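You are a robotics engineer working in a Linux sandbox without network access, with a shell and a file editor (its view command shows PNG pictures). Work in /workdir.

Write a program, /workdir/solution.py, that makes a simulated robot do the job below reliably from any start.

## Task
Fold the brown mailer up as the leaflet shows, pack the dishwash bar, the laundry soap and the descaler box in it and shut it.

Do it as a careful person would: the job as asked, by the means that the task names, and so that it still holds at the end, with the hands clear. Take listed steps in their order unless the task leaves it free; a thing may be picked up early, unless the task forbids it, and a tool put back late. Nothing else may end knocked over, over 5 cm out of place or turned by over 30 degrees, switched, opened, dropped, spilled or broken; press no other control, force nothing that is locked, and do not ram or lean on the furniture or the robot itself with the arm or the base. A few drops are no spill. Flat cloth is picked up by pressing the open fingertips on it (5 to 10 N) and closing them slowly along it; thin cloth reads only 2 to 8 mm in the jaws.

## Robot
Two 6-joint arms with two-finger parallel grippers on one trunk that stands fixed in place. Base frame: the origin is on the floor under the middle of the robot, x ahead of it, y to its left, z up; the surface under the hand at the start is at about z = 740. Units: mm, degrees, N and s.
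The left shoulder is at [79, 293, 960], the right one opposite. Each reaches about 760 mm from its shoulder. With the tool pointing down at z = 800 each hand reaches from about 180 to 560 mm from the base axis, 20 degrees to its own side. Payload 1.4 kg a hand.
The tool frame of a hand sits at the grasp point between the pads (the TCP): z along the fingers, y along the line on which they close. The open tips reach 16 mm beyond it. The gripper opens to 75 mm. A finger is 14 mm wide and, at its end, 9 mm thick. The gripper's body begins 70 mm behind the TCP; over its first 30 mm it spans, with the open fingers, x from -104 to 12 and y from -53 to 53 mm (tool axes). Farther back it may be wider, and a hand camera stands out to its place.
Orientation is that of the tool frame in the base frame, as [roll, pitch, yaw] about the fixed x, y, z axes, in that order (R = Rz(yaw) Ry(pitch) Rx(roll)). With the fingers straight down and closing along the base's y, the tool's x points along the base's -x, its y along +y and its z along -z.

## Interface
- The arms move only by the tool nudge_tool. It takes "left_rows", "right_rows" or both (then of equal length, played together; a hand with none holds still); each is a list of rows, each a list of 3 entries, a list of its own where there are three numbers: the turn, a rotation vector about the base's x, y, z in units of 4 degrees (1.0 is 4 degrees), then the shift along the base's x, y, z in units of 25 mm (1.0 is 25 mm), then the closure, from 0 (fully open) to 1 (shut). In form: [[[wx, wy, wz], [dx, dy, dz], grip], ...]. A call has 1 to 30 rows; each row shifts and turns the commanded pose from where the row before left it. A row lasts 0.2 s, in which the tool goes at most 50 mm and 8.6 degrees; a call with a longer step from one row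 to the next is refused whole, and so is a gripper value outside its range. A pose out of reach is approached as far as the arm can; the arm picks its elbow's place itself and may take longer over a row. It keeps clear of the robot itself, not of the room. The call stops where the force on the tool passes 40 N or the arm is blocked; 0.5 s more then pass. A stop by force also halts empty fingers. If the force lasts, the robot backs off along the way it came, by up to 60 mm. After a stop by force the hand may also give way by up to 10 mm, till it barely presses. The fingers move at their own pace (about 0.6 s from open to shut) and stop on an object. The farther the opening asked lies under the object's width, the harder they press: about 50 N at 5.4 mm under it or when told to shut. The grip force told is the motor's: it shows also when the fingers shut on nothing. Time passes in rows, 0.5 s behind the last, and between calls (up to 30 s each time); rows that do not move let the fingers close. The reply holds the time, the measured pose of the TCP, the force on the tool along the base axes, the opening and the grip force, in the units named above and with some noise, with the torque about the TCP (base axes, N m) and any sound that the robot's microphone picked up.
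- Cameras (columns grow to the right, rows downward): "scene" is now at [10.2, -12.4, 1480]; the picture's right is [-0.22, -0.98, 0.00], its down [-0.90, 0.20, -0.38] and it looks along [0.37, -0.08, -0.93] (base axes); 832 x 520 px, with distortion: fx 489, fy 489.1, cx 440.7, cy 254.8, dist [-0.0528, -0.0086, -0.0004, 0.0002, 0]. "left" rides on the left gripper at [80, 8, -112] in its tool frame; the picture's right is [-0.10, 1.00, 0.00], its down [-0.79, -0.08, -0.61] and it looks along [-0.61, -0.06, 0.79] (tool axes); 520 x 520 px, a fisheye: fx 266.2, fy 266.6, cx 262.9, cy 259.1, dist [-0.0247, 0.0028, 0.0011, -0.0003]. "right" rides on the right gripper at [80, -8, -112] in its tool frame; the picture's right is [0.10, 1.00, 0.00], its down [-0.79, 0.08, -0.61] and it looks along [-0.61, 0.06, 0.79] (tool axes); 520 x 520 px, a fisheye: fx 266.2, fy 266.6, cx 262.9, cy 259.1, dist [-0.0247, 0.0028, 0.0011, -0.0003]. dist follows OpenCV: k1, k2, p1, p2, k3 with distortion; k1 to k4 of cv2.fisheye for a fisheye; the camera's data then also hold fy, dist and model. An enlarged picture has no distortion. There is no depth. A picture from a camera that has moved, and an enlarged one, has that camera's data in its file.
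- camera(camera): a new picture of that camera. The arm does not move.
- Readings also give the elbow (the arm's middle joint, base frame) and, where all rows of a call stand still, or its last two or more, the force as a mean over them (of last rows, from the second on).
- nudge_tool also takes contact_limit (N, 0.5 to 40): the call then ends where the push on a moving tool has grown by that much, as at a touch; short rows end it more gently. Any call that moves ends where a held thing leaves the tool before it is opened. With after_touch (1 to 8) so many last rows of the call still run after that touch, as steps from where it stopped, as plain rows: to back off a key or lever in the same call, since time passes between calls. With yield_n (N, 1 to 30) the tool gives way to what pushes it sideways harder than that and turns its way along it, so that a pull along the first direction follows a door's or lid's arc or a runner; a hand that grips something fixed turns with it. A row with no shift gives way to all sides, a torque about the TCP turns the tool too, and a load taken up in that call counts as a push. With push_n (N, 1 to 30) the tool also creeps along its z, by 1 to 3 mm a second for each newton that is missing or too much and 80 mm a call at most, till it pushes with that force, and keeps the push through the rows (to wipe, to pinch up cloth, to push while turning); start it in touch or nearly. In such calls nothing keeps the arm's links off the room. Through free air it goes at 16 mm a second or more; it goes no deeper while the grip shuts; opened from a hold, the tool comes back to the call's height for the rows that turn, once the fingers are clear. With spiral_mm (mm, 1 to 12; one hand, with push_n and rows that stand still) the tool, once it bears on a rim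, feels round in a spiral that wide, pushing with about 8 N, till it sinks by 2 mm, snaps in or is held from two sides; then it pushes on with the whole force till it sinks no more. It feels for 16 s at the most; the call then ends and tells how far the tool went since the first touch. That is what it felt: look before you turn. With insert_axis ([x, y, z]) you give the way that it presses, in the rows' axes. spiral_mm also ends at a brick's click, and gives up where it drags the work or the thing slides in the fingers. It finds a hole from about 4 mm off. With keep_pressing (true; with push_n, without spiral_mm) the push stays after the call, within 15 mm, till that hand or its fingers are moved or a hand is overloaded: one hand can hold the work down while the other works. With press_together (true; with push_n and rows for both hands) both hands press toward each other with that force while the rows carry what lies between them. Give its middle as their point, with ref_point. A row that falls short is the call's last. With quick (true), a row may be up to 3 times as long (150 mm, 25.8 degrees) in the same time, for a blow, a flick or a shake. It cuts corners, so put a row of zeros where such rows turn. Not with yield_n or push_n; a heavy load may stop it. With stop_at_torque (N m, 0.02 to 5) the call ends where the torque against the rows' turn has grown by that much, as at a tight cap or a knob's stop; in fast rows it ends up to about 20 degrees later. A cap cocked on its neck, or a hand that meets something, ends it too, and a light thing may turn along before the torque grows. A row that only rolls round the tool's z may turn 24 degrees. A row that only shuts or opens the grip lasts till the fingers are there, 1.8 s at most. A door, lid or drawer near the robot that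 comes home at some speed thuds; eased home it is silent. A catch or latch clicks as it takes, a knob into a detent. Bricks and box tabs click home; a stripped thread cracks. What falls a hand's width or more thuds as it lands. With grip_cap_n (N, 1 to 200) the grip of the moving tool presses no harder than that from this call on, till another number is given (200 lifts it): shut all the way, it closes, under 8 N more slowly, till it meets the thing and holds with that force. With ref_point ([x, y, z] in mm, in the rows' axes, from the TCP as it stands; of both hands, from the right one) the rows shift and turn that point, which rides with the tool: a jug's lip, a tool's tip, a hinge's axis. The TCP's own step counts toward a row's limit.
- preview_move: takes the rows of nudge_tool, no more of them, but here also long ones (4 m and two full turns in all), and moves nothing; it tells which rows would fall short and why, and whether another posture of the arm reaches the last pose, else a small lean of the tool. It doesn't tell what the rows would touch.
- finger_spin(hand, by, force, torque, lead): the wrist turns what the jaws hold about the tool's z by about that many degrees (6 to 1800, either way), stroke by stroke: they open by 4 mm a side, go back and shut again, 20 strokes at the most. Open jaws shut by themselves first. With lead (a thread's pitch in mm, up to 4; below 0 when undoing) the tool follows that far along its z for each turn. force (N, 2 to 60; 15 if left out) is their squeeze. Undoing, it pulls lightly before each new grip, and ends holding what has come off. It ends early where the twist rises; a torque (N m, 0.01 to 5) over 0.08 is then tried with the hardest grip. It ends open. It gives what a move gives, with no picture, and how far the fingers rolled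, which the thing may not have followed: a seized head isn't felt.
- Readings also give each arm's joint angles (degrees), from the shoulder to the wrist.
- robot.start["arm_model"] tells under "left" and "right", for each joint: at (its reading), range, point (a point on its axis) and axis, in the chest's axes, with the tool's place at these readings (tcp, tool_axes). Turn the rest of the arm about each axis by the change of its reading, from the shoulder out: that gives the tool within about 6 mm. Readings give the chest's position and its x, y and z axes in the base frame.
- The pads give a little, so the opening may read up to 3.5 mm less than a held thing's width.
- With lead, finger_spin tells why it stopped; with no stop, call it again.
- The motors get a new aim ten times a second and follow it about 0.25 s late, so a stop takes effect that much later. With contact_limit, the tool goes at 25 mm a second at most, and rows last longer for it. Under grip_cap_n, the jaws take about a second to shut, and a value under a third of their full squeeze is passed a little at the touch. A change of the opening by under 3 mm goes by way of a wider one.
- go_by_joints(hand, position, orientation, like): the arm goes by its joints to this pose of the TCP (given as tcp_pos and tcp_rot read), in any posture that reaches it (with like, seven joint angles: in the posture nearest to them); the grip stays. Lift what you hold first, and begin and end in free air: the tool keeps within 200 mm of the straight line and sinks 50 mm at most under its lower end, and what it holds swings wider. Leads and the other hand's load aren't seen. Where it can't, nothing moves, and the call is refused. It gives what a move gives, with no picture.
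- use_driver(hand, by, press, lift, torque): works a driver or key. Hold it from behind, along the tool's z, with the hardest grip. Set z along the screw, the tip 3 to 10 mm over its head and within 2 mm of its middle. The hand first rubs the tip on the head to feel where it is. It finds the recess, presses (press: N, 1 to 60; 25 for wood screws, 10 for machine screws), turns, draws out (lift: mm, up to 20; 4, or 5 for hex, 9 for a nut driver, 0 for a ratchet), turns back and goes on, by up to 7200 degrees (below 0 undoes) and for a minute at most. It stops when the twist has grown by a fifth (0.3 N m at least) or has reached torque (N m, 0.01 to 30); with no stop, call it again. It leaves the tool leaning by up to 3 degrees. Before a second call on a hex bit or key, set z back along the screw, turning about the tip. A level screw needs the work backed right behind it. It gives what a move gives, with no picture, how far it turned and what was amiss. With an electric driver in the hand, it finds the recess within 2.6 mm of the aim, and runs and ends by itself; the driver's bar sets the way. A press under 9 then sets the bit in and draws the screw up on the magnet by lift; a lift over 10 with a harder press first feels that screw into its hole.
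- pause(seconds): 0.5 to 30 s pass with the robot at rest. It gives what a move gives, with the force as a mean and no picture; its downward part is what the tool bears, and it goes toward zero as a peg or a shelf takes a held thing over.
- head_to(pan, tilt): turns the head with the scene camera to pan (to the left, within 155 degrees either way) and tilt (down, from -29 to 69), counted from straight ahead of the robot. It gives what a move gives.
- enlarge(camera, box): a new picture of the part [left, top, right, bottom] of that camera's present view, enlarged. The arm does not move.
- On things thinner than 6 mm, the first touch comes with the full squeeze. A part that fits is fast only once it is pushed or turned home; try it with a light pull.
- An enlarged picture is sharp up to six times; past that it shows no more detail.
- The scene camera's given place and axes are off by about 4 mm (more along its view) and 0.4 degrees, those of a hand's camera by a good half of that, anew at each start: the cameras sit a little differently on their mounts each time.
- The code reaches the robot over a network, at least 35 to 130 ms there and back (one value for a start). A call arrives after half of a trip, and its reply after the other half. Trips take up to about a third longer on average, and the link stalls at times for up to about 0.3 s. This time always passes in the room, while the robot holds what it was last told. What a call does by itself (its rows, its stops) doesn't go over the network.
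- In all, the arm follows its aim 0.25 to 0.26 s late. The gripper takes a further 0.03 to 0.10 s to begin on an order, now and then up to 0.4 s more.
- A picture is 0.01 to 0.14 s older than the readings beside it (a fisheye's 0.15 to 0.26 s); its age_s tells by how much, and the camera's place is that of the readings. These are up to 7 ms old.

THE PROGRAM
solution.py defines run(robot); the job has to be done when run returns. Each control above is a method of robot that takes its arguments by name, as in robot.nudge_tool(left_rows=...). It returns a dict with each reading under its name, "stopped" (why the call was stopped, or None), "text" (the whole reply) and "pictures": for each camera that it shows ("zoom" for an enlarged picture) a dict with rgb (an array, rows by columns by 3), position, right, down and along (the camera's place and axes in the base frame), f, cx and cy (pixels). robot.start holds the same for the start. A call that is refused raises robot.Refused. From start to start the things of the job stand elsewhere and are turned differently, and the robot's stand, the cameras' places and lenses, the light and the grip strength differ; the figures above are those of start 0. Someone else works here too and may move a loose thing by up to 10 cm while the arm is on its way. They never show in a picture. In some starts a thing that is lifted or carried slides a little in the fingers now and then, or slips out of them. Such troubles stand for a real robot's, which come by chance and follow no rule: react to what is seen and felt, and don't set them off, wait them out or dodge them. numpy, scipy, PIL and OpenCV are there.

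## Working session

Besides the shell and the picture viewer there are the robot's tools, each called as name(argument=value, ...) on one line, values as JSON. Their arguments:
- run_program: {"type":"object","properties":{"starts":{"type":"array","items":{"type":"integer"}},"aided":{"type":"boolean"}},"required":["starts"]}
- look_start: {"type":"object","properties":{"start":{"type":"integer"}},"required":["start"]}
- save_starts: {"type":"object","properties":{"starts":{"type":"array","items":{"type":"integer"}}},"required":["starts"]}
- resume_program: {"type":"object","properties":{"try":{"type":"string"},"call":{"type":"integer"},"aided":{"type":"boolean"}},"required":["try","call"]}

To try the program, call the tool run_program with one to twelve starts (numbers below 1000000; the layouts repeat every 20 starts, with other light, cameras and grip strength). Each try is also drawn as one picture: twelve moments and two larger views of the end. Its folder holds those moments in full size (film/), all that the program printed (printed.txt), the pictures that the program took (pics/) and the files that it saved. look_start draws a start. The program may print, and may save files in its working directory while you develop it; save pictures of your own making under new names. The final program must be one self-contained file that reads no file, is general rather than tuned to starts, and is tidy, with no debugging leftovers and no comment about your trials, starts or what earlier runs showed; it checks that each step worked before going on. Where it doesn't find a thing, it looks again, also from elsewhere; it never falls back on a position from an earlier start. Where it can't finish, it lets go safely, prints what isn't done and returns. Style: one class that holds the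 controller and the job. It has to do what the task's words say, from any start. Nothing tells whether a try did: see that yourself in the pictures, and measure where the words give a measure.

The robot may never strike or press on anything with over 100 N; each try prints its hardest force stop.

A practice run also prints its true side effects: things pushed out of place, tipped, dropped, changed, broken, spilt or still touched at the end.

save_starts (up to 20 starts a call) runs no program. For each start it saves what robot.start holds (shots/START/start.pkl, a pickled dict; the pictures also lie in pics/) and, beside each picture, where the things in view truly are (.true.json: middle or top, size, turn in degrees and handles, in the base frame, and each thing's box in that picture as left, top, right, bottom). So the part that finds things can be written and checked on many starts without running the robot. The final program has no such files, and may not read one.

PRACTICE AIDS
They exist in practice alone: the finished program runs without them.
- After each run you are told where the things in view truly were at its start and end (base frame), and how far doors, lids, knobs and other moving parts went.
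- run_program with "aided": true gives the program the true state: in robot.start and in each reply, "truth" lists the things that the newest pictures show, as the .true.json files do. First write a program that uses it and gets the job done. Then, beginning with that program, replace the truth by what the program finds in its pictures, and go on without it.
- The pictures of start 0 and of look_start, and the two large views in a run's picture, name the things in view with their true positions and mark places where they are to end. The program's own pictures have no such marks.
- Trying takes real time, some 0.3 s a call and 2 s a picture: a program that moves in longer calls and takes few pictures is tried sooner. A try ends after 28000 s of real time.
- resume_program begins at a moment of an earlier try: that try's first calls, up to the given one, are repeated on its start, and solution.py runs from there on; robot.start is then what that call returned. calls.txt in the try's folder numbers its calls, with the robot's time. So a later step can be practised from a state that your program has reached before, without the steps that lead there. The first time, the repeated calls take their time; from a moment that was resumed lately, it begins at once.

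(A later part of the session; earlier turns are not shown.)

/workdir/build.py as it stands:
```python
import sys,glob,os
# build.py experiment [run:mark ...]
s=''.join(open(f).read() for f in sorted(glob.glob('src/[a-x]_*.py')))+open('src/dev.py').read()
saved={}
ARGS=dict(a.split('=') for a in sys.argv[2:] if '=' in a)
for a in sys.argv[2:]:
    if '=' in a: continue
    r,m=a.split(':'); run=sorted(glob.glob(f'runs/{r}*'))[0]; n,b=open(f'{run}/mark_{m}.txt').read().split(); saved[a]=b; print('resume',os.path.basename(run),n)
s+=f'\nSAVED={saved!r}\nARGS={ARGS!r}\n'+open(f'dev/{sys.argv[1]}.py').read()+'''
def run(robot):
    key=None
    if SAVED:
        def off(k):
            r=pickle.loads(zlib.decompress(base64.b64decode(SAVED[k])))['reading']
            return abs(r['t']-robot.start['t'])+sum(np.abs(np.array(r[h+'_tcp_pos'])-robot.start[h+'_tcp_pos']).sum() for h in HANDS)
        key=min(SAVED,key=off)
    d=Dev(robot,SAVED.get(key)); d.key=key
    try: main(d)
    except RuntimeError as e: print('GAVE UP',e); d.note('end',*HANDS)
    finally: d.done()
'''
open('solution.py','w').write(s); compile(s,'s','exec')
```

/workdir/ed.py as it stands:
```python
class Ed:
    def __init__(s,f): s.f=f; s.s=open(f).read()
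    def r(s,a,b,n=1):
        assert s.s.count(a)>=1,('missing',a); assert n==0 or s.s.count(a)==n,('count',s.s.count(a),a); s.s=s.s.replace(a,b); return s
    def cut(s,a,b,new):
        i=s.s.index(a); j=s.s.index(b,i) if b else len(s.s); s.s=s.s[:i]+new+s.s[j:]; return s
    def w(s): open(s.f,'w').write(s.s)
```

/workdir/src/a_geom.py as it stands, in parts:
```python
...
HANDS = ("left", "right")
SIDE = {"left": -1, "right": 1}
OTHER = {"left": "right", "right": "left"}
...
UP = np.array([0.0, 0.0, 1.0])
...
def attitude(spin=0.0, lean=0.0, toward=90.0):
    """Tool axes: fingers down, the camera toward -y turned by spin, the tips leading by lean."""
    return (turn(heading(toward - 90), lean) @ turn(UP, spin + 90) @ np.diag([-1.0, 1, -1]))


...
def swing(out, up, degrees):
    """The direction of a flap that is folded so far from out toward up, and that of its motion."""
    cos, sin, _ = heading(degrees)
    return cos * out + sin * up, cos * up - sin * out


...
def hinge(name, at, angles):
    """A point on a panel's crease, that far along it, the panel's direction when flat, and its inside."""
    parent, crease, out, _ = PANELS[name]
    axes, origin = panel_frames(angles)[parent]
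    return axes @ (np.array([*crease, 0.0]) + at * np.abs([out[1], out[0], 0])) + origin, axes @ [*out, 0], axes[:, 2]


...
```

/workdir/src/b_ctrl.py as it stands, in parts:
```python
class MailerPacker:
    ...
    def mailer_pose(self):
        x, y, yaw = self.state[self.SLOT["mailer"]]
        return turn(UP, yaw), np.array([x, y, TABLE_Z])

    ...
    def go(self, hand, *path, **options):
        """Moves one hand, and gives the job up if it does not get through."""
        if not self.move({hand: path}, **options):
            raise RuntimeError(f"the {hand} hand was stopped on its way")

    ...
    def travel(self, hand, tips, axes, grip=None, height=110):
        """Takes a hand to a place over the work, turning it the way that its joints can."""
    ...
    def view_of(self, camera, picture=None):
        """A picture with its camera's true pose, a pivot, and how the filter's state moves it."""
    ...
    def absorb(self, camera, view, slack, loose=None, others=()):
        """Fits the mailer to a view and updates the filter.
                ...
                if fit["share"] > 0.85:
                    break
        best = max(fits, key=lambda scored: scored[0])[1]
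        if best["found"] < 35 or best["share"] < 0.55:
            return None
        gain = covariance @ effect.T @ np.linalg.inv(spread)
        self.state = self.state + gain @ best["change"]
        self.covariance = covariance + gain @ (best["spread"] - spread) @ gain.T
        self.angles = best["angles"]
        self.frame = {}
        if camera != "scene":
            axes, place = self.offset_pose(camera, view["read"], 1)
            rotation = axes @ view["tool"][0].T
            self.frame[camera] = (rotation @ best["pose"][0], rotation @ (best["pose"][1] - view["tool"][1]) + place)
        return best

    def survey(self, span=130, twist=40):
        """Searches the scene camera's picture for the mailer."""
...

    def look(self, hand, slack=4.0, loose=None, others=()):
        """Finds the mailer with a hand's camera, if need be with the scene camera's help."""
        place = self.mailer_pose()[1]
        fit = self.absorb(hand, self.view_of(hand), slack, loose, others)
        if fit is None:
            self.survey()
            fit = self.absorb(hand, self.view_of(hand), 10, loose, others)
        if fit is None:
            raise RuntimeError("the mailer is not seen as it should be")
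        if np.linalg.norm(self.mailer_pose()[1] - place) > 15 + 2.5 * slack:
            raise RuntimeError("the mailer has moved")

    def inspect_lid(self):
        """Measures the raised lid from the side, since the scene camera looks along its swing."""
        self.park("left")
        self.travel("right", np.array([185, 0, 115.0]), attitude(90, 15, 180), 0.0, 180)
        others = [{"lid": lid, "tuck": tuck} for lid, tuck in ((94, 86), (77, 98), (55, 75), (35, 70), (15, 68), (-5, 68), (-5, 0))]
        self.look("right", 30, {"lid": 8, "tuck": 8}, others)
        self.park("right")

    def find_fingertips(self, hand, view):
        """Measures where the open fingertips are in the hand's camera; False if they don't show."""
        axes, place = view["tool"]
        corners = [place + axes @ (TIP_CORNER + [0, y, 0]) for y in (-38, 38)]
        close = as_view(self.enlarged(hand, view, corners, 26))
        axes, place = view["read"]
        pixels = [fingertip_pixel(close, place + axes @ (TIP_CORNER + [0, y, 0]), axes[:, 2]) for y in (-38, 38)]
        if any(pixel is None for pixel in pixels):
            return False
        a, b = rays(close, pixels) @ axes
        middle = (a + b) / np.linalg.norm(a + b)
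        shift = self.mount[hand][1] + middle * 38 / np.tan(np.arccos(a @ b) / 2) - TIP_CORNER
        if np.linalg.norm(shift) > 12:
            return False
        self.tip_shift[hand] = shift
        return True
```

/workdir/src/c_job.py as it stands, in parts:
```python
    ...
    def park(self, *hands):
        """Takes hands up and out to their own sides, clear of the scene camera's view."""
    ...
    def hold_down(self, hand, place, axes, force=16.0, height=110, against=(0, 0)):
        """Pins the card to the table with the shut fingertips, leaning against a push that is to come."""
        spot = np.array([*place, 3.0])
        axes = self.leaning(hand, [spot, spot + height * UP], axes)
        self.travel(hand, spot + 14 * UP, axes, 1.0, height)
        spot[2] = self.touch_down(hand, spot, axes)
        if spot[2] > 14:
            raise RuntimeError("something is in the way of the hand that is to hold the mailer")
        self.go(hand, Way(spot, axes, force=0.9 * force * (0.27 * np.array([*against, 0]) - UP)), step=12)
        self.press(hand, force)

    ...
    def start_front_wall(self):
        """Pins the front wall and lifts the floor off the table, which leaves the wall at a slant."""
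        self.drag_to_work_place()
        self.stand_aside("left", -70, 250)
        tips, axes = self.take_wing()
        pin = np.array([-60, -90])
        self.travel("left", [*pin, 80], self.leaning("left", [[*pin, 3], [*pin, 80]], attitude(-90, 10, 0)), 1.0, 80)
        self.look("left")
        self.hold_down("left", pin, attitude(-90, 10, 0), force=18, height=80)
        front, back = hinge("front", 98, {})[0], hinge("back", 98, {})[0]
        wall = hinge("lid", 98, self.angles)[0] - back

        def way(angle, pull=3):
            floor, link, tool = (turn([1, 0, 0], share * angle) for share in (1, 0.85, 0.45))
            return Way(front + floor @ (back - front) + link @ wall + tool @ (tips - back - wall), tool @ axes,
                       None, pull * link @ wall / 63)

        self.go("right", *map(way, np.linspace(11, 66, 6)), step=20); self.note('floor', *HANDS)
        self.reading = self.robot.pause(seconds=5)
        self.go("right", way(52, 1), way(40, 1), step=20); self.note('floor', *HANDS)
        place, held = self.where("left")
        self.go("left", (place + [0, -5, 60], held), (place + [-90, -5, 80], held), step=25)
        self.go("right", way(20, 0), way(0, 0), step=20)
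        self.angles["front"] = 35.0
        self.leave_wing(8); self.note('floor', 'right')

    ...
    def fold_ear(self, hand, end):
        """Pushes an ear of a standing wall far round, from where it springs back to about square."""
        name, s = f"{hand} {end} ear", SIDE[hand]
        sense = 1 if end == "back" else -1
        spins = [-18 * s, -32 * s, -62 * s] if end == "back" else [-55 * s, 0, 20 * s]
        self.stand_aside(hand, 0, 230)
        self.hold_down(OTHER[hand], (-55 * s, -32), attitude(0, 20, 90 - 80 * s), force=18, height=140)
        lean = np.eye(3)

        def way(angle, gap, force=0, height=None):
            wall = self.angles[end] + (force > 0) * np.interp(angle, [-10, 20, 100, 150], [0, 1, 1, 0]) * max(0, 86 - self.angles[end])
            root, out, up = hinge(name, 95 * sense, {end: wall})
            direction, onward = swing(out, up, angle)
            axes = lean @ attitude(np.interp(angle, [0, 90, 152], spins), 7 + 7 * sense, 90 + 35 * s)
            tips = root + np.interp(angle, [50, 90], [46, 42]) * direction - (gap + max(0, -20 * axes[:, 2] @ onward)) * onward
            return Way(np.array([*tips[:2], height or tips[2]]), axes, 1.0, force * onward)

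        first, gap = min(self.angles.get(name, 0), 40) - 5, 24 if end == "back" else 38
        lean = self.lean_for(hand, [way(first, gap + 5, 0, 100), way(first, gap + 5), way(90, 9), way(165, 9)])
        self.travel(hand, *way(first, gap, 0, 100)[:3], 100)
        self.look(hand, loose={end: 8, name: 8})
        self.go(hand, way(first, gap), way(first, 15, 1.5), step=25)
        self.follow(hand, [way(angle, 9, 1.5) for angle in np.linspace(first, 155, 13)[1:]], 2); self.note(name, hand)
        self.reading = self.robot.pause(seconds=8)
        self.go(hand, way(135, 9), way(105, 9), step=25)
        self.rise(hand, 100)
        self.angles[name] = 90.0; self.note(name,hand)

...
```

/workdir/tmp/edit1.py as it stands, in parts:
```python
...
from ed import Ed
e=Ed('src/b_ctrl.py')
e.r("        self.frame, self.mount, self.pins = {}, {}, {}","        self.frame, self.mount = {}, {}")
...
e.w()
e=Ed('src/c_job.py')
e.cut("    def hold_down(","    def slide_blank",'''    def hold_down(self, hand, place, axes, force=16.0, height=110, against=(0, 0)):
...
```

```bash
cd /workdir && cat > tmp/e.py <<'E'
from ed import Ed
e=Ed('src/b_ctrl.py')
e.r('''        self.angles = best["angles"]
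        self.frame = {}
        if camera != "scene":
''','''        lid, self.angles, self.frame = self.angles.get("lid", 0.0), best["angles"], {}
        if camera == "scene" and not any("lid" in other for other in others):
            self.angles["lid"] = lid      # its far edge may lie before the leaflet's brown drawings
        if camera != "scene":
''')
e.cut('    def look(self','    def find_fingertips','''    def look(self, hand, slack=4.0, loose=None, others=()):
        """Finds the mailer with a hand's camera, if need be with the scene camera's help.

        False if only the scene camera finds it.
        """
        place = self.mailer_pose()[1]
        fit = self.absorb(hand, self.view_of(hand), slack, loose, others)
        if fit is None:
            if not self.survey():
                raise RuntimeError("the mailer is not seen as it should be")
            fit = self.absorb(hand, self.view_of(hand), 10, loose, others)
        if np.linalg.norm(self.mailer_pose()[1] - place) > 15 + 2.5 * slack:
            raise RuntimeError("the mailer has moved")
        return fit is not None

    def inspect_lid(self):
        """Measures the raised lid from the side, since the scene camera looks along its swing."""
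        others = [{"lid": lid, "tuck": tuck} for lid, tuck in ((94, 86), (77, 98), (55, 75), (35, 70), (15, 68), (-5, 68), (-5, 0))]
        for hand in HANDS[::-1]:
            self.park(OTHER[hand])
            s = SIDE[hand]
            self.travel(hand, np.array([200 * s, 40, 225.0]), attitude(90 * s, 35, 90 + 90 * s), 0.0, 225)
            seen = self.look(hand, 60, {"lid": 8, "tuck": 8}, others)
            self.park(hand)
            if seen:
                return
        raise RuntimeError("the lid is not seen")

''')
e.w()
e=Ed('src/c_job.py')
e.r('''        self.travel(hand, spot + 14 * UP, axes, 1.0, height)
''','''        self.travel(hand, spot + height * UP, axes, 1.0, height)
        self.look(hand)
        self.go(hand, (spot + 14 * UP, axes))
''')
e.cut('        pin = np.array([-60, -90])','        front, back = hinge("front", 98','''        self.hold_down("left", (-60, -83), attitude(-90, 10, 0), force=22, height=80)
''')
e.r('''[-18 * s, -32 * s, -62 * s] if end == "back" else [-55 * s, 0, 20 * s]''','''-s * np.array([28, 58, 58, 62] if end == "back" else [55, 28, 0, -20])''')
e.r('np.interp(angle, [0, 90, 152], spins)','np.interp(angle, [0, 45, 90, 152], spins)')
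e.w()
E
PYTHONPATH=. python3 tmp/e.py && cat dry.py
```

```text
# dry run of solution.py (dev build) with an ideal arm and no sight
import coll,sys,os,pickle,zlib,base64,runpy,numpy as np,traceback
from scipy.spatial.transform import Rotation as Rot
G=runpy.run_path('/workdir/solution.py'); G=G['run'].__globals__
os.makedirs('/tmp/dry',exist_ok=True); os.chdir('/tmp/dry')
S=pickle.load(open('/workdir/shots/14/start.pkl','rb'))
LIMIT=int(sys.argv[1]) if len(sys.argv)>1 else 32
class Fake:
    Refused=Exception
    def __init__(s): s.start=S
    def nudge_tool(s,**kw):
        d=s.d; r=dict(d.reading); r.update(stopped=None,text=''); d.clicks+=1; n=0
        n=len(kw.get('left_rows') or kw['right_rows']); pose={h:d.read_pose(h) for h in('left','right')}; worst=(999,); bad={}
        for k in range(n):
            for h in pose:
                rows=kw.get(h+'_rows')
                if not rows: continue
                R,p=pose[h]; w,t,g=rows[k]
                assert np.linalg.norm(w)*4<8.6 and np.linalg.norm(t)*25<50 and -1e-9<=g<=1+1e-9,(w,t,g)
                R=Rot.from_rotvec(np.array(w)*4,degrees=True).as_matrix()@R; p=p+25*np.array(t); pose[h]=R,p
                if k%2==1 or k==n-1:
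                    q,m=d.inverse(h,(R,p))
                    if m>1: bad[h]=('row',k,p.round(),q.round(),round(m,1))
                    r[h+'_joint angles']=list(np.insert(q,2,0)); d.reading=dict(r)
                r[h+'_tcp_pos']=p; r[h+'_tcp_rot']=Rot.from_matrix(R).as_euler('xyz',degrees=True); r[h+'_gripper_width']=max(75*(1-g),Dry.w); r[h+'_contact_force']=np.zeros(3)
            if k%2==1 or k==n-1: worst=min(worst,coll.clearance(S['arm_model'],*[np.array(r[h+'_joint angles'])[coll.J] for h in pose],*[r[h+'_gripper_width'] for h in pose])+(k,))
        for h in pose:
            R,p=pose[h]; c=min(np.hypot(max(q[0][0]-171,0),max(q[0][2]-828,0))-q[1] for q in coll.hand_spheres(R,p+16*R[:,2],r[h+'_gripper_width'],h))
            if c<18 and kw.get(h+'_rows'): bad[h+' plate']=round(c)
        where=[f.name+str(f.lineno) for f in traceback.extract_stack() if f.name not in('<module>','main','go','move','send','f','nudge_tool','attempt')]
        if bad: print('   DRY reach',bad,where)
        if worst[0]<LIMIT-8: print('   DRY near',worst,where)
        r['t']=round(r['t']+.2*n+.6,1); return r
    def pause(s,seconds): return s.d.reading
    def head_to(s,**k): return s.d.reading
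G['find_product']=lambda v,n,c,s:Dry.me.products[n]
class Dry(G['Dev']):
    def view_of(s,*a): Dry.me=s
    def take_product(s,n): Dry.w=G['PRODUCTS'][n][1]; return super().take_product(n)
    def hold_front_wall(s,*a): Dry.w=8.; return super().hold_front_wall(*a)
    w=8.
    def look(s,*a,**k): return {'share':1}
    def move(s,paths,step=45.,**o):
        A=s.__dict__.setdefault('cmd',{h:(s.inverse(h,s.aim[h])[0],s.grip[h]) for h in s.aim}); worst=(999,)
        for k,st in enumerate(zip(*paths.values())):
            for h,w in zip(paths,st):
                w=G['Way'](*w); f=None if w.force is None else s.mailer_pose()[0]@w.force
                A[h]=(s.inverse(h,s.offset_pose(h,s.to_base(h,w.tips,w.axes),-1,f))[0],A[h][1] if w.grip is None else w.grip)
            worst=min(worst,coll.clearance(S['arm_model'],A['left'][0],A['right'][0],75*(1-A['left'][1]),75*(1-A['right'][1]))+(k,))
        if worst[0]<LIMIT: print('   DRY aims near',worst,[f.name for f in traceback.extract_stack() if f.name not in('<module>','main','go','move','attempt')])
        return super().move({h:[G['Way'](*w)._replace(force=None) for w in p] for h,p in paths.items()},step,**o)
    def send(s,poses,*a,**k):
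        if traceback.extract_stack()[-2].name!='move': s.__dict__.pop('cmd',None)
        return super().send(poses,*a,**k)
    def press(s,h,f,seconds=1,*a,**k): assert seconds<=6 and 1<=f<=30,(f,seconds)
    def inspect(s,*o):
        s.park('left','right')
    def shot(s,*a,**k): pass
    def a(s,n): return 80.
    def note(s,*a): pass
    def mark(s,n): pass
    def lag(s,h): return s.where(h)[0]
    def touch_down(s,h,p,a,depth=9): s.go(h,(p,a)); return p[2]
    def find_mailer(s): s.state[18:]=TRUE['brown mailer']
    def seek_products(s):
        s.park('left','right')
        for n in G['PRODUCTS']: s.products.setdefault(n,(np.array([*TRUE[n][:2],752.]),TRUE[n][2]))
    def release(s):
        R,t=s.mailer_pose(); s.products[s.carried[0]]=(R@s.where('left')[0]+t,s.state[20]+90); super().release(); Dry.w=8.
    def slide_product(s,n,d): print('   slide',n,s.products[n][0],d,s.product_hold(n)[2:]); super().slide_product(n,d)
    def find_fingertips(s,*a): return True
    def absorb(s,*a): return {}
    def attempt(s,step,goal,least):
        try: step()
        except RuntimeError as e: print('   GAVE UP',s.tag,e,[f.name+str(f.lineno) for f in traceback.extract_tb(e.__traceback__)[1:]])
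        s.park('left','right'); s.angles.update(goal); 'tuck' in goal and s.inspect_lid()
import json,glob
if G['SAVED']:
  for key,b in G['SAVED'].items():
    f=Fake(); d=Dry(f,b); f.d=d; d.key=key; d.aim={h:d.read_pose(h) for h in d.aim}; print('dry',key); G['main'](d)
else:
  for k in map(int,sys.argv[2:]):
    TRUE={}; S=pickle.load(open(f'/workdir/shots/{k}/start.pkl','rb')); print('start',k)
    for fn in glob.glob(f'/workdir/shots/{k}/pics/*.true.json'):
        D=json.load(open(fn))
        for t in (D if isinstance(D,list) else D.get('things',D)): TRUE[t['name']]=t['centre'][:2]+[t['yaw']] if 'centre' in t and 'yaw' in t else None
    f=Fake(); d=Dry(f); f.d=d; d.key=None
    try: G['main'](d)
    except RuntimeError as e: print('GAVE UP',e,[f.name for f in traceback.extract_tb(e.__traceback__)[1:]])
```

```bash
cd /workdir && python3 build.py x1 && timeout 550 python3 dry.py 35 3 9 19 2>&1 | cut -c1-220
```

```text
start 3
   DRY aims near (29, 'j5', 'j5', 3) ['finish_first_side', 'finish_side', 'lock_side']
   DRY aims near (31, 'j5', 'j5', 0) ['finish_first_side', 'finish_side', 'lock_side']
start 9
   DRY aims near (30, 'fin', 'body', 2) ['crease_wing', 'lift_edge']
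   DRY aims near (28, 'fin', 'body', 2) ['crease_wing', 'lift_edge']
   DRY aims near (28, 'fin', 'body', 2) ['crease_wing', 'lift_edge']
start 19
   DRY aims near (34, 'fin', 'body', 2) ['crease_wing', 'lift_edge']
   DRY aims near (32, 'fin', 'body', 2) ['crease_wing', 'lift_edge']
   DRY aims near (32, 'fin', 'body', 2) ['crease_wing', 'lift_edge']
   slide descaler box [651. 130. 752.] [ 17.5 -36.   -0. ] (38, np.float64(15.000000000000002))
```

run_program(starts=[3,9,10,11,12,14], aided=true)

```text
start 3: the program ran to its end; ended at 826 s after 548 calls; force stops 2, the hardest at 40 N; side effects: none; picture: runs/118_start3/film.png
truly, at the start (base frame, mm): brown mailer middle [286.0, -107.0, 741.0], turned -83.0 degrees; dishwash bar middle [458.0, 279.0, 752.0], turned 86.0 degrees; brown mailer inside top [290.0, -107.0, 743.0], turned -83.0 degrees; laundry soap middle [373.0, 280.0, 752.0], turned 89.0 degrees; descaler box middle [288.0, 281.0, 752.0], turned 93.0 degrees; brown mailer back wall middle [384.0, -96.0, 741.0], turned to -0.0 degrees (shut 90.0, open 0.0); brown mailer left back ear middle [367.0, 38.0, 741.0], turned to 0.0 degrees (shut 90.0, open 0.0); brown mailer left outer wall middle [270.0, 32.0, 741.0], turned to 0.0 degrees (shut 90.0, open 0.0); brown mailer front wall middle [189.0, -119.0, 741.0], turned to 0.0 degrees (shut 90.0, open 0.0); picking tray middle [373.0, 280.0, 745.0], turned 89.0 degrees; brown mailer lid middle [480.0, -85.0, 741.0], turned to 0.0 degrees (shut 90.0, open 0.0); brown mailer left wall top middle [266.0, 66.0, 741.0], turned to 0.0 degrees (shut 90.0, open 0.0); brown mailer right back ear middle [398.0, -230.0, 741.0], turned to 0.0 degrees (shut 90.0, open 0.0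); brown mailer right outer wall middle [302.0, -246.0, 741.0], turned to 0.0 degrees (shut 90.0, open 0.0); brown mailer left lid wing middle [467.0, 35.0, 741.0], turned to 0.0 degrees (shut 90.0, open 0.0); brown mailer left front ear middle [175.0, 16.0, 741.0], turned to -0.0 degrees (shut 90.0, open 0.0)
truly, at the end (base frame, mm): brown mailer middle [349.0, -62.0, 741.0], turned -111.0 degrees; dishwash bar middle [328.0, -119.0, 751.0], turned -20.0 degrees; brown mailer inside top [353.0, -64.0, 743.0], turned -111.0 degrees; laundry soap middle [342.0, -71.0, 751.0], turned -20.0 degrees; descaler box middle [369.0, -7.0, 751.0], turned -20.0 degrees; shelf divider middle [260.0, 447.0, 775.0], turned 0.0 degrees; shelf divider middle [310.0, 447.0, 775.0], turned 0.0 degrees; shelf divider middle [360.0, 447.0, 775.0], turned 0.0 degrees; shelf divider middle [410.0, 447.0, 775.0], turned 0.0 degrees; divider holder middle [360.0, 447.0, 750.0], turned -90.0 degrees; shelf divider middle [460.0, 447.0, 775.0], turned 0.0 degrees; picking tray middle [373.0, 280.0, 745.0], turned 89.0 degrees; brown mailer right wall top middle [312.0, -161.0, 804.0], turned to 91.1 degrees (shut 90.0, open 0.0); brown mailer right outer wall middle [310.0, -164.0, 773.0], turned to 89.5 degrees (shut 90.0, open 0.0); brown mailer right lid wing middle [317.0, -154.0, 779.0], turned to 89.2 degrees (shut 90.0, open 0.0); brown mailer right inner wall middle [313.0, -157.0, 773.0], turned to 88.3 degrees (shut 90.0, open 0.0)
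truly, parts that move: brown mailer back wall turns from 90 (shut) to 0 (open) degrees: -0 at the start, -0 to 145.3 on the way, 88.2 at the end; brown mailer left back ear turns from 90 (shut) to 0 (open) degrees: 0 at the start, -20.5 to 153.9 on the way, 89.6 at the end; brown mailer left outer wall turns from 90 (shut) to 0 (open) degrees: 0 at the start, 0 to 90.4 on the way, 89.5 at the end; brown mailer front wall turns from 90 (shut) to 0 (open) degrees: 0 at the start, 0 to 144.6 on the way, 86.1 at the end; brown mailer lid turns from 90 (shut) to 0 (open) degrees: 0 at the start, -122.9 to 93.8 on the way, 93.8 at the end; brown mailer left wall top turns from 90 (shut) to 0 (open) degrees: 0 at the start, 0 to 99.1 on the way, 91 at the end; brown mailer right back ear turns from 90 (shut) to 0 (open) degrees: 0 at the start, -20.5 to 159 on the way, 89.6 at the end; brown mailer right outer wall turns from 90 (shut) to 0 (open) degrees: 0 at the start, 0 to 90.5 on the way, 89.5 at the end
[ready 25] [wr 77 96/95] [wl 105 94/94] [z 134 72/73 -70/-71] [start 166 24/24] (stop 176 row 11 (right hand): the force on the t) (stop 177 row 12 (right hand): the force on the t) [front 188 85/85] [lfe 212 89/91] [lbe 236 91/91] [rfe 260 91/91] [rbe 284 95/94 65/66 78/78] [stood 306 44/45 86/86] (stop 321 slid) ( 329 heard: click, click) [right 339 83/93 97/87] [second 360 44/45] ( 386 heard: click, click) [left 392 83/92 97/87] (stop 422 slid) [packed 469] [lid 488 -3/-5] [tuck 515 67/69] [shut 548 90/94 87/88]

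start 9: the program ran to its end; ended at 170 s after 128 calls; force stops 0; side effects: none; picture: runs/118_start9/film.png
truly, at the start (base frame, mm): brown mailer middle [383.0, -268.0, 741.0], turned -71.0 degrees; dishwash bar middle [559.0, 227.0, 752.0], turned 176.0 degrees; brown mailer inside top [387.0, -267.0, 743.0], turned -71.0 degrees; laundry soap middle [558.0, 142.0, 752.0], turned 180.0 degrees; descaler box middle [558.0, 57.0, 752.0], turned -177.0 degrees; bath cleaner card middle [296.0, 524.0, 778.0], turned -90.0 degrees; shelf divider middle [360.0, 347.0, 775.0], turned 0.0 degrees; shelf divider middle [410.0, 347.0, 775.0], turned 0.0 degrees; floor wash card middle [296.0, 636.0, 778.0], turned -90.0 degrees; shelf divider middle [460.0, 347.0, 775.0], turned 0.0 degrees; brown mailer left front ear middle [247.0, -173.0, 741.0], turned to -0.0 degrees (shut 90.0, open 0.0); brown mailer left outer wall middle [337.0, -136.0, 741.0], turned to 0.0 degrees (shut 90.0, open 0.0); brown mailer left wall top middle [326.0, -103.0, 741.0], turned to 0.0 degrees (shut 90.0, open 0.0); divider holder middle [460.0, 347.0, 750.0], turned -90.0 degrees; brown mailer front wall middle [291.0, -300.0, 741.0], turned to 0.0 degrees (shut 90.0, open 0.0); brown mailer left inner wall middle [314.0, -71.0, 741.0], turned to 0.0 degrees (shut 90.0, open 0.0)
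truly, at the end (base frame, mm): brown mailer middle [336.0, -264.0, 742.0], turned -60.0 degrees; dishwash bar middle [559.0, 227.0, 752.0], turned 176.0 degrees; brown mailer inside top [340.0, -262.0, 743.0], turned -60.0 degrees; laundry soap middle [558.0, 142.0, 752.0], turned 180.0 degrees; descaler box middle [558.0, 57.0, 752.0], turned -177.0 degrees; bath cleaner card middle [296.0, 524.0, 778.0], turned -90.0 degrees; brown mailer right front ear middle [320.0, -429.0, 742.0], turned to 0.0 degrees (shut 90.0, open 0.0); floor wash card middle [296.0, 636.0, 778.0], turned -90.0 degrees; shelf divider middle [360.0, 347.0, 775.0], turned 0.0 degrees; shelf divider middle [410.0, 347.0, 775.0], turned 0.0 degrees; brown mailer front wall middle [252.0, -313.0, 742.0], turned to 0.0 degrees (shut 90.0, open 0.0); brown mailer right outer wall middle [406.0, -385.0, 742.0], turned to 0.0 degrees (shut 90.0, open 0.0); brown mailer right wall top middle [424.0, -415.0, 742.0], turned to -0.0 degrees (shut 90.0, open 0.0); brown mailer right inner wall middle [441.0, -445.0, 742.0], turned to -0.0 degrees (shut 90.0, open 0.0); card holder middle [295.0, 692.0, 750.0], turned -90.0 degrees; shelf divider middle [460.0, 347.0, 775.0], turned 0.0 degrees
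truly, parts that move: brown mailer left front ear turns from 90 (shut) to 0 (open) degrees: -0 at the start, -0 to -0 on the way, 0 at the end; brown mailer left outer wall turns from 90 (shut) to 0 (open) degrees: 0 at the start, 0 to 0 on the way, -0 at the end; brown mailer left wall top turns from 90 (shut) to 0 (open) degrees: 0 at the start, 0 to 0 on the way, -0 at the end; brown mailer front wall turns from 90 (shut) to 0 (open) degrees: 0 at the start, 0 to 0 on the way, 0 at the end; brown mailer left inner wall turns from 90 (shut) to 0 (open) degrees: 0 at the start, 0 to 0 on the way, -0 at the end; brown mailer right front ear turns from 90 (shut) to 0 (open) degrees: -0 at the start, -0 to -0 on the way, 0 at the end; brown mailer right outer wall turns from 90 (shut) to 0 (open) degrees: 0 at the start, 0 to 0 on the way, 0 at the end; brown mailer right wall top turns from 90 (shut) to 0 (open) degrees: 0 at the start, 0 to 0 on the way, -0 at the end
[ready 25] [wr 66 94/93] 
 73 wl ! the left hand does not reach its work

 89 wl ! the left hand does not reach its work

 104 wl ! the left hand does not reach its work

 120 wl ! the left hand does not reach its work
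(SHORT 122 left  (row 3: joint 4 at its end (1 is at the shoulder); short by 11.0 mm and 0.0 degrees)) GAVE UP the left hand does not reach its work

start 10: the program ran to its end; ended at 341 s after 224 calls; force stops 1, the hardest at 40 N; side effects: none; picture: runs/118_start10/film.png
truly, at the start (base frame, mm): brown mailer middle [306.0, -153.0, 741.0], turned -72.0 degrees; dishwash bar middle [605.0, 286.0, 752.0], turned 83.0 degrees; brown mailer inside top [310.0, -152.0, 743.0], turned -72.0 degrees; laundry soap middle [520.0, 291.0, 752.0], turned 87.0 degrees; descaler box middle [435.0, 296.0, 752.0], turned 90.0 degrees; brown mailer back wall middle [400.0, -124.0, 741.0], turned to -0.0 degrees (shut 90.0, open 0.0); brown mailer left outer wall middle [264.0, -20.0, 741.0], turned to 0.0 degrees (shut 90.0, open 0.0); picking tray middle [520.0, 291.0, 745.0], turned 87.0 degrees; brown mailer left back ear middle [358.0, 4.0, 741.0], turned to 0.0 degrees (shut 90.0, open 0.0); brown mailer front wall middle [213.0, -183.0, 741.0], turned to 0.0 degrees (shut 90.0, open 0.0); brown mailer left wall top middle [253.0, 13.0, 741.0], turned to 0.0 degrees (shut 90.0, open 0.0); shelf divider middle [360.0, 447.0, 775.0], turned 0.0 degrees; shelf divider middle [410.0, 447.0, 775.0], turned 0.0 degrees; shelf divider middle [310.0, 447.0, 775.0], turned 0.0 degrees; brown mailer left front ear middle [173.0, -54.0, 741.0], turned to -0.0 degrees (shut 90.0, open 0.0); shelf divider middle [460.0, 447.0, 775.0], turned 0.0 degrees
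truly, at the end (base frame, mm): brown mailer middle [362.0, -95.0, 741.0], turned -101.0 degrees; dishwash bar middle [605.0, 286.0, 752.0], turned 83.0 degrees; brown mailer inside top [365.0, -96.0, 743.0], turned -101.0 degrees; laundry soap middle [520.0, 291.0, 752.0], turned 87.0 degrees; descaler box middle [435.0, 296.0, 752.0], turned 90.0 degrees; shelf divider middle [310.0, 447.0, 775.0], turned 0.0 degrees; shelf divider middle [360.0, 447.0, 775.0], turned 0.0 degrees; shelf divider middle [410.0, 447.0, 775.0], turned 0.0 degrees; bath cleaner card middle [246.0, 624.0, 778.0], turned -90.0 degrees; divider holder middle [410.0, 447.0, 750.0], turned -90.0 degrees; shelf divider middle [460.0, 447.0, 775.0], turned 0.0 degrees; brown mailer right inner wall middle [321.0, -301.0, 742.0], turned to -0.0 degrees (shut 90.0, open 0.0); shelf divider middle [510.0, 447.0, 775.0], turned 0.0 degrees; brown mailer right wall top middle [327.0, -267.0, 742.0], turned to -0.0 degrees (shut 90.0, open 0.0); brown mailer right back ear middle [414.0, -243.0, 769.0], turned to -5.9 degrees (shut 90.0, open 0.0); brown mailer right outer wall middle [334.0, -233.0, 742.0], turned to 0.5 degrees (shut 90.0, open 0.0)
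truly, parts that move: brown mailer back wall turns from 90 (shut) to 0 (open) degrees: -0 at the start, -0.1 to 146.3 on the way, 68.9 at the end; brown mailer left outer wall turns from 90 (shut) to 0 (open) degrees: 0 at the start, 0 to 7.5 on the way, 0.6 at the end; brown mailer left back ear turns from 90 (shut) to 0 (open) degrees: 0 at the start, -22.7 to 0.2 on the way, -5.9 at the end; brown mailer front wall turns from 90 (shut) to 0 (open) degrees: 0 at the start, 0 to 47.7 on the way, 22.5 at the end; brown mailer left wall top turns from 90 (shut) to 0 (open) degrees: 0 at the start, 0 to 0.6 on the way, 0.6 at the end; brown mailer left front ear turns from 90 (shut) to 0 (open) degrees: -0 at the start, -0 to 10.1 on the way, 1.3 at the end; brown mailer right inner wall turns from 90 (shut) to 0 (open) degrees: 0 at the start, 0 to 0 on the way, -0 at the end; brown mailer right front ear turns from 90 (shut) to 0 (open) degrees: -0 at the start, -0 to -0 on the way, 0 at the end
[ready 25] [wr 65 94/94] [wl 92 81/94] (stop 103 row 1 (left hand): the force on the too) [z 122 73/74 -70/-70] (stop 143 slid) GAVE UP the card does not stay folded

start 11: the program ran to its end; ended at 465 s after 321 calls; force stops 3, the hardest at 40 N; side effects: none; picture: runs/118_start11/film.png
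truly, at the start (base frame, mm): brown mailer middle [285.0, -186.0, 741.0], turned -88.0 degrees; dishwash bar middle [494.0, 184.0, 752.0], turned 74.0 degrees; brown mailer inside top [289.0, -186.0, 743.0], turned -88.0 degrees; laundry soap middle [411.0, 202.0, 752.0], turned 78.0 degrees; descaler box middle [328.0, 220.0, 752.0], turned 81.0 degrees; brown mailer left outer wall middle [280.0, -46.0, 741.0], turned to 0.0 degrees (shut 90.0, open 0.0); brown mailer left back ear middle [377.0, -47.0, 741.0], turned to 0.0 degrees (shut 90.0, open 0.0); brown mailer left wall top middle [278.0, -11.0, 741.0], turned to 0.0 degrees (shut 90.0, open 0.0); brown mailer back wall middle [383.0, -182.0, 741.0], turned to -0.0 degrees (shut 90.0, open 0.0); brown mailer left inner wall middle [277.0, 23.0, 741.0], turned to 0.0 degrees (shut 90.0, open 0.0); brown mailer left front ear middle [183.0, -55.0, 741.0], turned to -0.0 degrees (shut 90.0, open 0.0); shelf divider middle [310.0, 397.0, 775.0], turned 0.0 degrees; brown mailer front wall middle [188.0, -190.0, 741.0], turned to 0.0 degrees (shut 90.0, open 0.0); bath cleaner card middle [246.0, 574.0, 778.0], turned -90.0 degrees; shelf divider middle [360.0, 397.0, 775.0], turned 0.0 degrees; brown mailer left lid wing middle [476.0, -58.0, 741.0], turned to 0.0 degrees (shut 90.0, open 0.0)
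truly, at the end (base frame, mm): brown mailer middle [358.0, -146.0, 742.0], turned -108.0 degrees; dishwash bar middle [494.0, 184.0, 752.0], turned 74.0 degrees; brown mailer inside top [362.0, -148.0, 743.0], turned -108.0 degrees; laundry soap middle [411.0, 202.0, 752.0], turned 78.0 degrees; descaler box middle [328.0, 220.0, 752.0], turned 81.0 degrees; shelf divider middle [310.0, 397.0, 775.0], turned 0.0 degrees; bath cleaner card middle [246.0, 574.0, 778.0], turned -90.0 degrees; shelf divider middle [360.0, 397.0, 775.0], turned 0.0 degrees; shelf divider middle [410.0, 397.0, 775.0], turned 0.0 degrees; brown mailer right inner wall middle [292.0, -345.0, 742.0], turned to -0.1 degrees (shut 90.0, open 0.0); divider holder middle [410.0, 397.0, 750.0], turned -90.0 degrees; shelf divider middle [460.0, 397.0, 775.0], turned 0.0 degrees; floor wash card middle [246.0, 686.0, 778.0], turned -90.0 degrees; brown mailer right wall top middle [303.0, -312.0, 742.0], turned to -0.1 degrees (shut 90.0, open 0.0); brown mailer right back ear middle [394.0, -300.0, 767.0], turned to -4.6 degrees (shut 90.0, open 0.0); brown mailer right front ear middle [242.0, -248.0, 771.0], turned to -18.5 degrees (shut 90.0, open 0.0)
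truly, parts that move: brown mailer left outer wall turns from 90 (shut) to 0 (open) degrees: 0 at the start, 0 to 9.1 on the way, 0 at the end; brown mailer left back ear turns from 90 (shut) to 0 (open) degrees: 0 at the start, -17.9 to 153.4 on the way, 90.4 at the end; brown mailer left wall top turns from 90 (shut) to 0 (open) degrees: 0 at the start, 0 to 0.5 on the way, 0.3 at the end; brown mailer back wall turns from 90 (shut) to 0 (open) degrees: -0 at the start, -0.1 to 144.2 on the way, 62.6 at the end; brown mailer left inner wall turns from 90 (shut) to 0 (open) degrees: 0 at the start, 0 to 0.3 on the way, 0.2 at the end; brown mailer left front ear turns from 90 (shut) to 0 (open) degrees: -0 at the start, -39.8 to 164.9 on the way, 95.1 at the end; brown mailer front wall turns from 90 (shut) to 0 (open) degrees: 0 at the start, 0 to 149.8 on the way, 87 at the end; brown mailer left lid wing turns from 90 (shut) to 0 (open) degrees: 0 at the start, 0 to 172 on the way, 92 at the end
[ready 25] [wr 65 95/94] [wl 92 93/92] [z 120 71/72 -68/-68] [start 152 25/25] (stop 162 row 10 (right hand): the force on the t) (stop 163 row 12 (right hand): the force on the t) (stop 164 row 5 (right hand): the force on the to) [front 197 89/89] [lfe 221 97/98] [lbe 245 91/91] (SHORT 255 right (row 3: the arm would meet the robot's body; short by 14.0 mm and 0.0 degrees)) 
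 255 rfe ! the right hand was stopped on its way
(SHORT 274 right (row 3: the arm would meet the robot's body; short by 12.0 mm and 0.0 degrees)) 
 274 rfe ! the right hand was stopped on its way
(SHORT 293 right (row 3: the arm would meet the robot's body; short by 11.0 mm and 0.0 degrees)) 
 293 rfe ! the right hand was stopped on its way
(SHORT 312 right (row 3: the arm would meet the robot's body; short by 12.0 mm and 0.0 degrees)) 
 312 rfe ! the right hand was stopped on its way
GAVE UP the right hand was stopped on its way

start 12: the program ran to its end; ended at 297 s after 216 calls; force stops 0; side effects: none; picture: runs/118_start12/film.png
truly, at the start (base frame, mm): brown mailer middle [376.0, -54.0, 741.0], turned -97.0 degrees; dishwash bar middle [590.0, 147.0, 752.0], turned 8.0 degrees; brown mailer inside top [380.0, -55.0, 743.0], turned -97.0 degrees; laundry soap middle [572.0, 230.0, 752.0], turned 12.0 degrees; descaler box middle [555.0, 313.0, 752.0], turned 15.0 degrees; bath cleaner card middle [296.0, 624.0, 778.0], turned -90.0 degrees; shelf divider middle [360.0, 447.0, 775.0], turned 0.0 degrees; floor wash card middle [296.0, 736.0, 778.0], turned -90.0 degrees; shelf divider middle [410.0, 447.0, 775.0], turned 0.0 degrees; brown mailer front wall middle [279.0, -42.0, 741.0], turned to 0.0 degrees (shut 90.0, open 0.0); brown mailer right front ear middle [263.0, -175.0, 741.0], turned to -0.0 degrees (shut 90.0, open 0.0); shelf divider middle [460.0, 447.0, 775.0], turned 0.0 degrees; card holder middle [295.0, 792.0, 750.0], turned -90.0 degrees; divider holder middle [460.0, 447.0, 750.0], turned -90.0 degrees; brown mailer right outer wall middle [358.0, -193.0, 741.0], turned to 0.0 degrees (shut 90.0,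 open 0.0); brown mailer left front ear middle [298.0, 92.0, 741.0], turned to -0.0 degrees (shut 90.0, open 0.0)
truly, at the end (base frame, mm): brown mailer middle [353.0, -80.0, 741.0], turned -100.0 degrees; dishwash bar middle [579.0, 159.0, 752.0], turned 5.0 degrees; brown mailer inside top [357.0, -81.0, 743.0], turned -100.0 degrees; laundry soap middle [567.0, 243.0, 752.0], turned 8.0 degrees; descaler box middle [555.0, 327.0, 752.0], turned 11.0 degrees; shelf divider middle [360.0, 447.0, 775.0], turned 0.0 degrees; bath cleaner card middle [296.0, 624.0, 778.0], turned -90.0 degrees; shelf divider middle [410.0, 447.0, 775.0], turned 0.0 degrees; shelf divider middle [460.0, 447.0, 775.0], turned 0.0 degrees; divider holder middle [460.0, 447.0, 750.0], turned -90.0 degrees; brown mailer right inner wall middle [315.0, -286.0, 742.0], turned to -0.0 degrees (shut 90.0, open 0.0); shelf divider middle [510.0, 447.0, 775.0], turned 0.0 degrees; brown mailer right wall top middle [321.0, -252.0, 742.0], turned to -0.1 degrees (shut 90.0, open 0.0); shelf divider middle [560.0, 447.0, 775.0], turned 0.0 degrees; brown mailer right back ear middle [408.0, -227.0, 769.0], turned to -6.1 degrees (shut 90.0, open 0.0); brown mailer right outer wall middle [328.0, -218.0, 742.0], turned to 0.1 degrees (shut 90.0, open 0.0)
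truly, parts that move: brown mailer front wall turns from 90 (shut) to 0 (open) degrees: 0 at the start, 0 to 48.2 on the way, 23.9 at the end; brown mailer right front ear turns from 90 (shut) to 0 (open) degrees: -0 at the start, -0 to -0 on the way, -0 at the end; brown mailer right outer wall turns from 90 (shut) to 0 (open) degrees: 0 at the start, 0 to 0.1 on the way, 0.1 at the end; brown mailer left front ear turns from 90 (shut) to 0 (open) degrees: -0 at the start, -0 to 12.2 on the way, 1.2 at the end; brown mailer right inner wall turns from 90 (shut) to 0 (open) degrees: 0 at the start, 0 to 0 on the way, -0 at the end; brown mailer right wall top turns from 90 (shut) to 0 (open) degrees: 0 at the start, -0.1 to 0 on the way, -0.1 at the end; brown mailer back wall turns from 90 (shut) to 0 (open) degrees: -0 at the start, -0.1 to 145.1 on the way, 69.5 at the end; brown mailer lid turns from 90 (shut) to 0 (open) degrees: 0 at the start, -122.4 to 0.2 on the way, -67.7 at the end
[ready 25] [wr 77 94/94] [wl 104 92/93] [z 133 72/73 -68/-69] (nofit 172 l) (nofit 173 s) 
 173 start ! the mailer is not seen as it should be
(nofit 189 l) (nofit 190 s) 
 190 start ! the mailer is not seen as it should be
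(nofit 206 l) (nofit 207 s) 
 207 start ! the mailer is not seen as it should be
GAVE UP the mailer is not seen as it should be

start 14: the program ran to its end; ended at 1142 s after 773 calls; force stops 2, the hardest at 40 N; side effects: none; picture: runs/118_start14/film.png
truly, at the start (base frame, mm): brown mailer middle [324.0, -141.0, 741.0], turned -85.0 degrees; dishwash bar middle [511.0, 231.0, 752.0], turned 101.0 degrees; brown mailer inside top [328.0, -141.0, 743.0], turned -85.0 degrees; laundry soap middle [428.0, 210.0, 752.0], turned 104.0 degrees; descaler box middle [346.0, 190.0, 752.0], turned 107.0 degrees; brown mailer left outer wall middle [312.0, -2.0, 741.0], turned to 0.0 degrees (shut 90.0, open 0.0); brown mailer back wall middle [422.0, -132.0, 741.0], turned to -0.0 degrees (shut 90.0, open 0.0); brown mailer front wall middle [227.0, -150.0, 741.0], turned to 0.0 degrees (shut 90.0, open 0.0); brown mailer left wall top middle [309.0, 33.0, 741.0], turned to 0.0 degrees (shut 90.0, open 0.0); brown mailer left back ear middle [409.0, 2.0, 741.0], turned to 0.0 degrees (shut 90.0, open 0.0); brown mailer left front ear middle [216.0, -15.0, 741.0], turned to -0.0 degrees (shut 90.0, open 0.0); bath cleaner card middle [246.0, 574.0, 778.0], turned -90.0 degrees; shelf divider middle [310.0, 397.0, 775.0], turned 0.0 degrees; brown mailer left inner wall middle [306.0, 67.0, 741.0], turned to 0.0 degrees (shut 90.0, open 0.0); shelf divider middle [360.0, 397.0, 775.0], turned 0.0 degrees; brown mailer right outer wall middle [336.0, -280.0, 741.0], turned to 0.0 degrees (shut 90.0, open 0.0)
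truly, at the end (base frame, mm): brown mailer middle [342.0, -71.0, 741.0], turned -109.0 degrees; dishwash bar middle [320.0, -132.0, 751.0], turned 162.0 degrees; brown mailer inside top [346.0, -72.0, 743.0], turned -109.0 degrees; laundry soap middle [338.0, -83.0, 751.0], turned 162.0 degrees; descaler box middle [358.0, -15.0, 751.0], turned 161.0 degrees; bath cleaner card middle [246.0, 574.0, 778.0], turned -90.0 degrees; shelf divider middle [310.0, 397.0, 775.0], turned 0.0 degrees; shelf divider middle [360.0, 397.0, 775.0], turned 0.0 degrees; shelf divider middle [410.0, 397.0, 775.0], turned 0.0 degrees; floor wash card middle [246.0, 686.0, 778.0], turned -90.0 degrees; divider holder middle [410.0, 397.0, 750.0], turned -90.0 degrees; shelf divider middle [460.0, 397.0, 775.0], turned 0.0 degrees; shelf divider middle [510.0, 397.0, 775.0], turned 0.0 degrees; card holder middle [245.0, 742.0, 750.0], turned -90.0 degrees; brown mailer right wall top middle [307.0, -170.0, 804.0], turned to 91.1 degrees (shut 90.0, open 0.0); brown mailer right outer wall middle [306.0, -173.0, 773.0], turned to 89.5 degrees (shut 90.0, open 0.0)
truly, parts that move: brown mailer left outer wall turns from 90 (shut) to 0 (open) degrees: 0 at the start, 0 to 90.5 on the way, 89.5 at the end; brown mailer back wall turns from 90 (shut) to 0 (open) degrees: -0 at the start, -0.1 to 152.3 on the way, 84.9 at the end; brown mailer front wall turns from 90 (shut) to 0 (open) degrees: 0 at the start, 0 to 145.4 on the way, 86.2 at the end; brown mailer left wall top turns from 90 (shut) to 0 (open) degrees: 0 at the start, 0 to 99.2 on the way, 90.8 at the end; brown mailer left back ear turns from 90 (shut) to 0 (open) degrees: 0 at the start, -41.6 to 158.7 on the way,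 89.6 at the end; brown mailer left front ear turns from 90 (shut) to 0 (open) degrees: -0 at the start, -24.7 to 154.4 on the way, 89.5 at the end; brown mailer left inner wall turns from 90 (shut) to 0 (open) degrees: 0 at the start, 0 to 111.7 on the way, 88.5 at the end; brown mailer right outer wall turns from 90 (shut) to 0 (open) degrees: 0 at the start, 0 to 90.5 on the way, 89.5 at the end
[ready 25] [wr 66 93/92] 
 169 wl ! the left wing could not be lifted

 240 wl ! the left wing could not be lifted

 311 wl ! the left wing could not be lifted
[wl 320 95/95] [z 350 77/77 -72/-73] [start 382 24/25] (stop 392 row 9 (right hand): the force on the to) (stop 393 row 13 (right hand): the force on the t) [front 404 85/85] [lfe 428 90/91] [lbe 452 93/94] [rfe 476 94/94] [rbe 500 94/93 69/70 79/78] [stood 522 44/44 86/86] (stop 537 slid) ( 545 heard: click, click) [right 555 83/93 97/86] [second 576 41/43] (stop 589 slid) (stop 591 slid) ( 604 heard: click, click) [left 610 83/92 97/87] [packed 680] [lid 699 -5/-7] [tuck 726 66/68] [shut 773 92/97 87/85]
```

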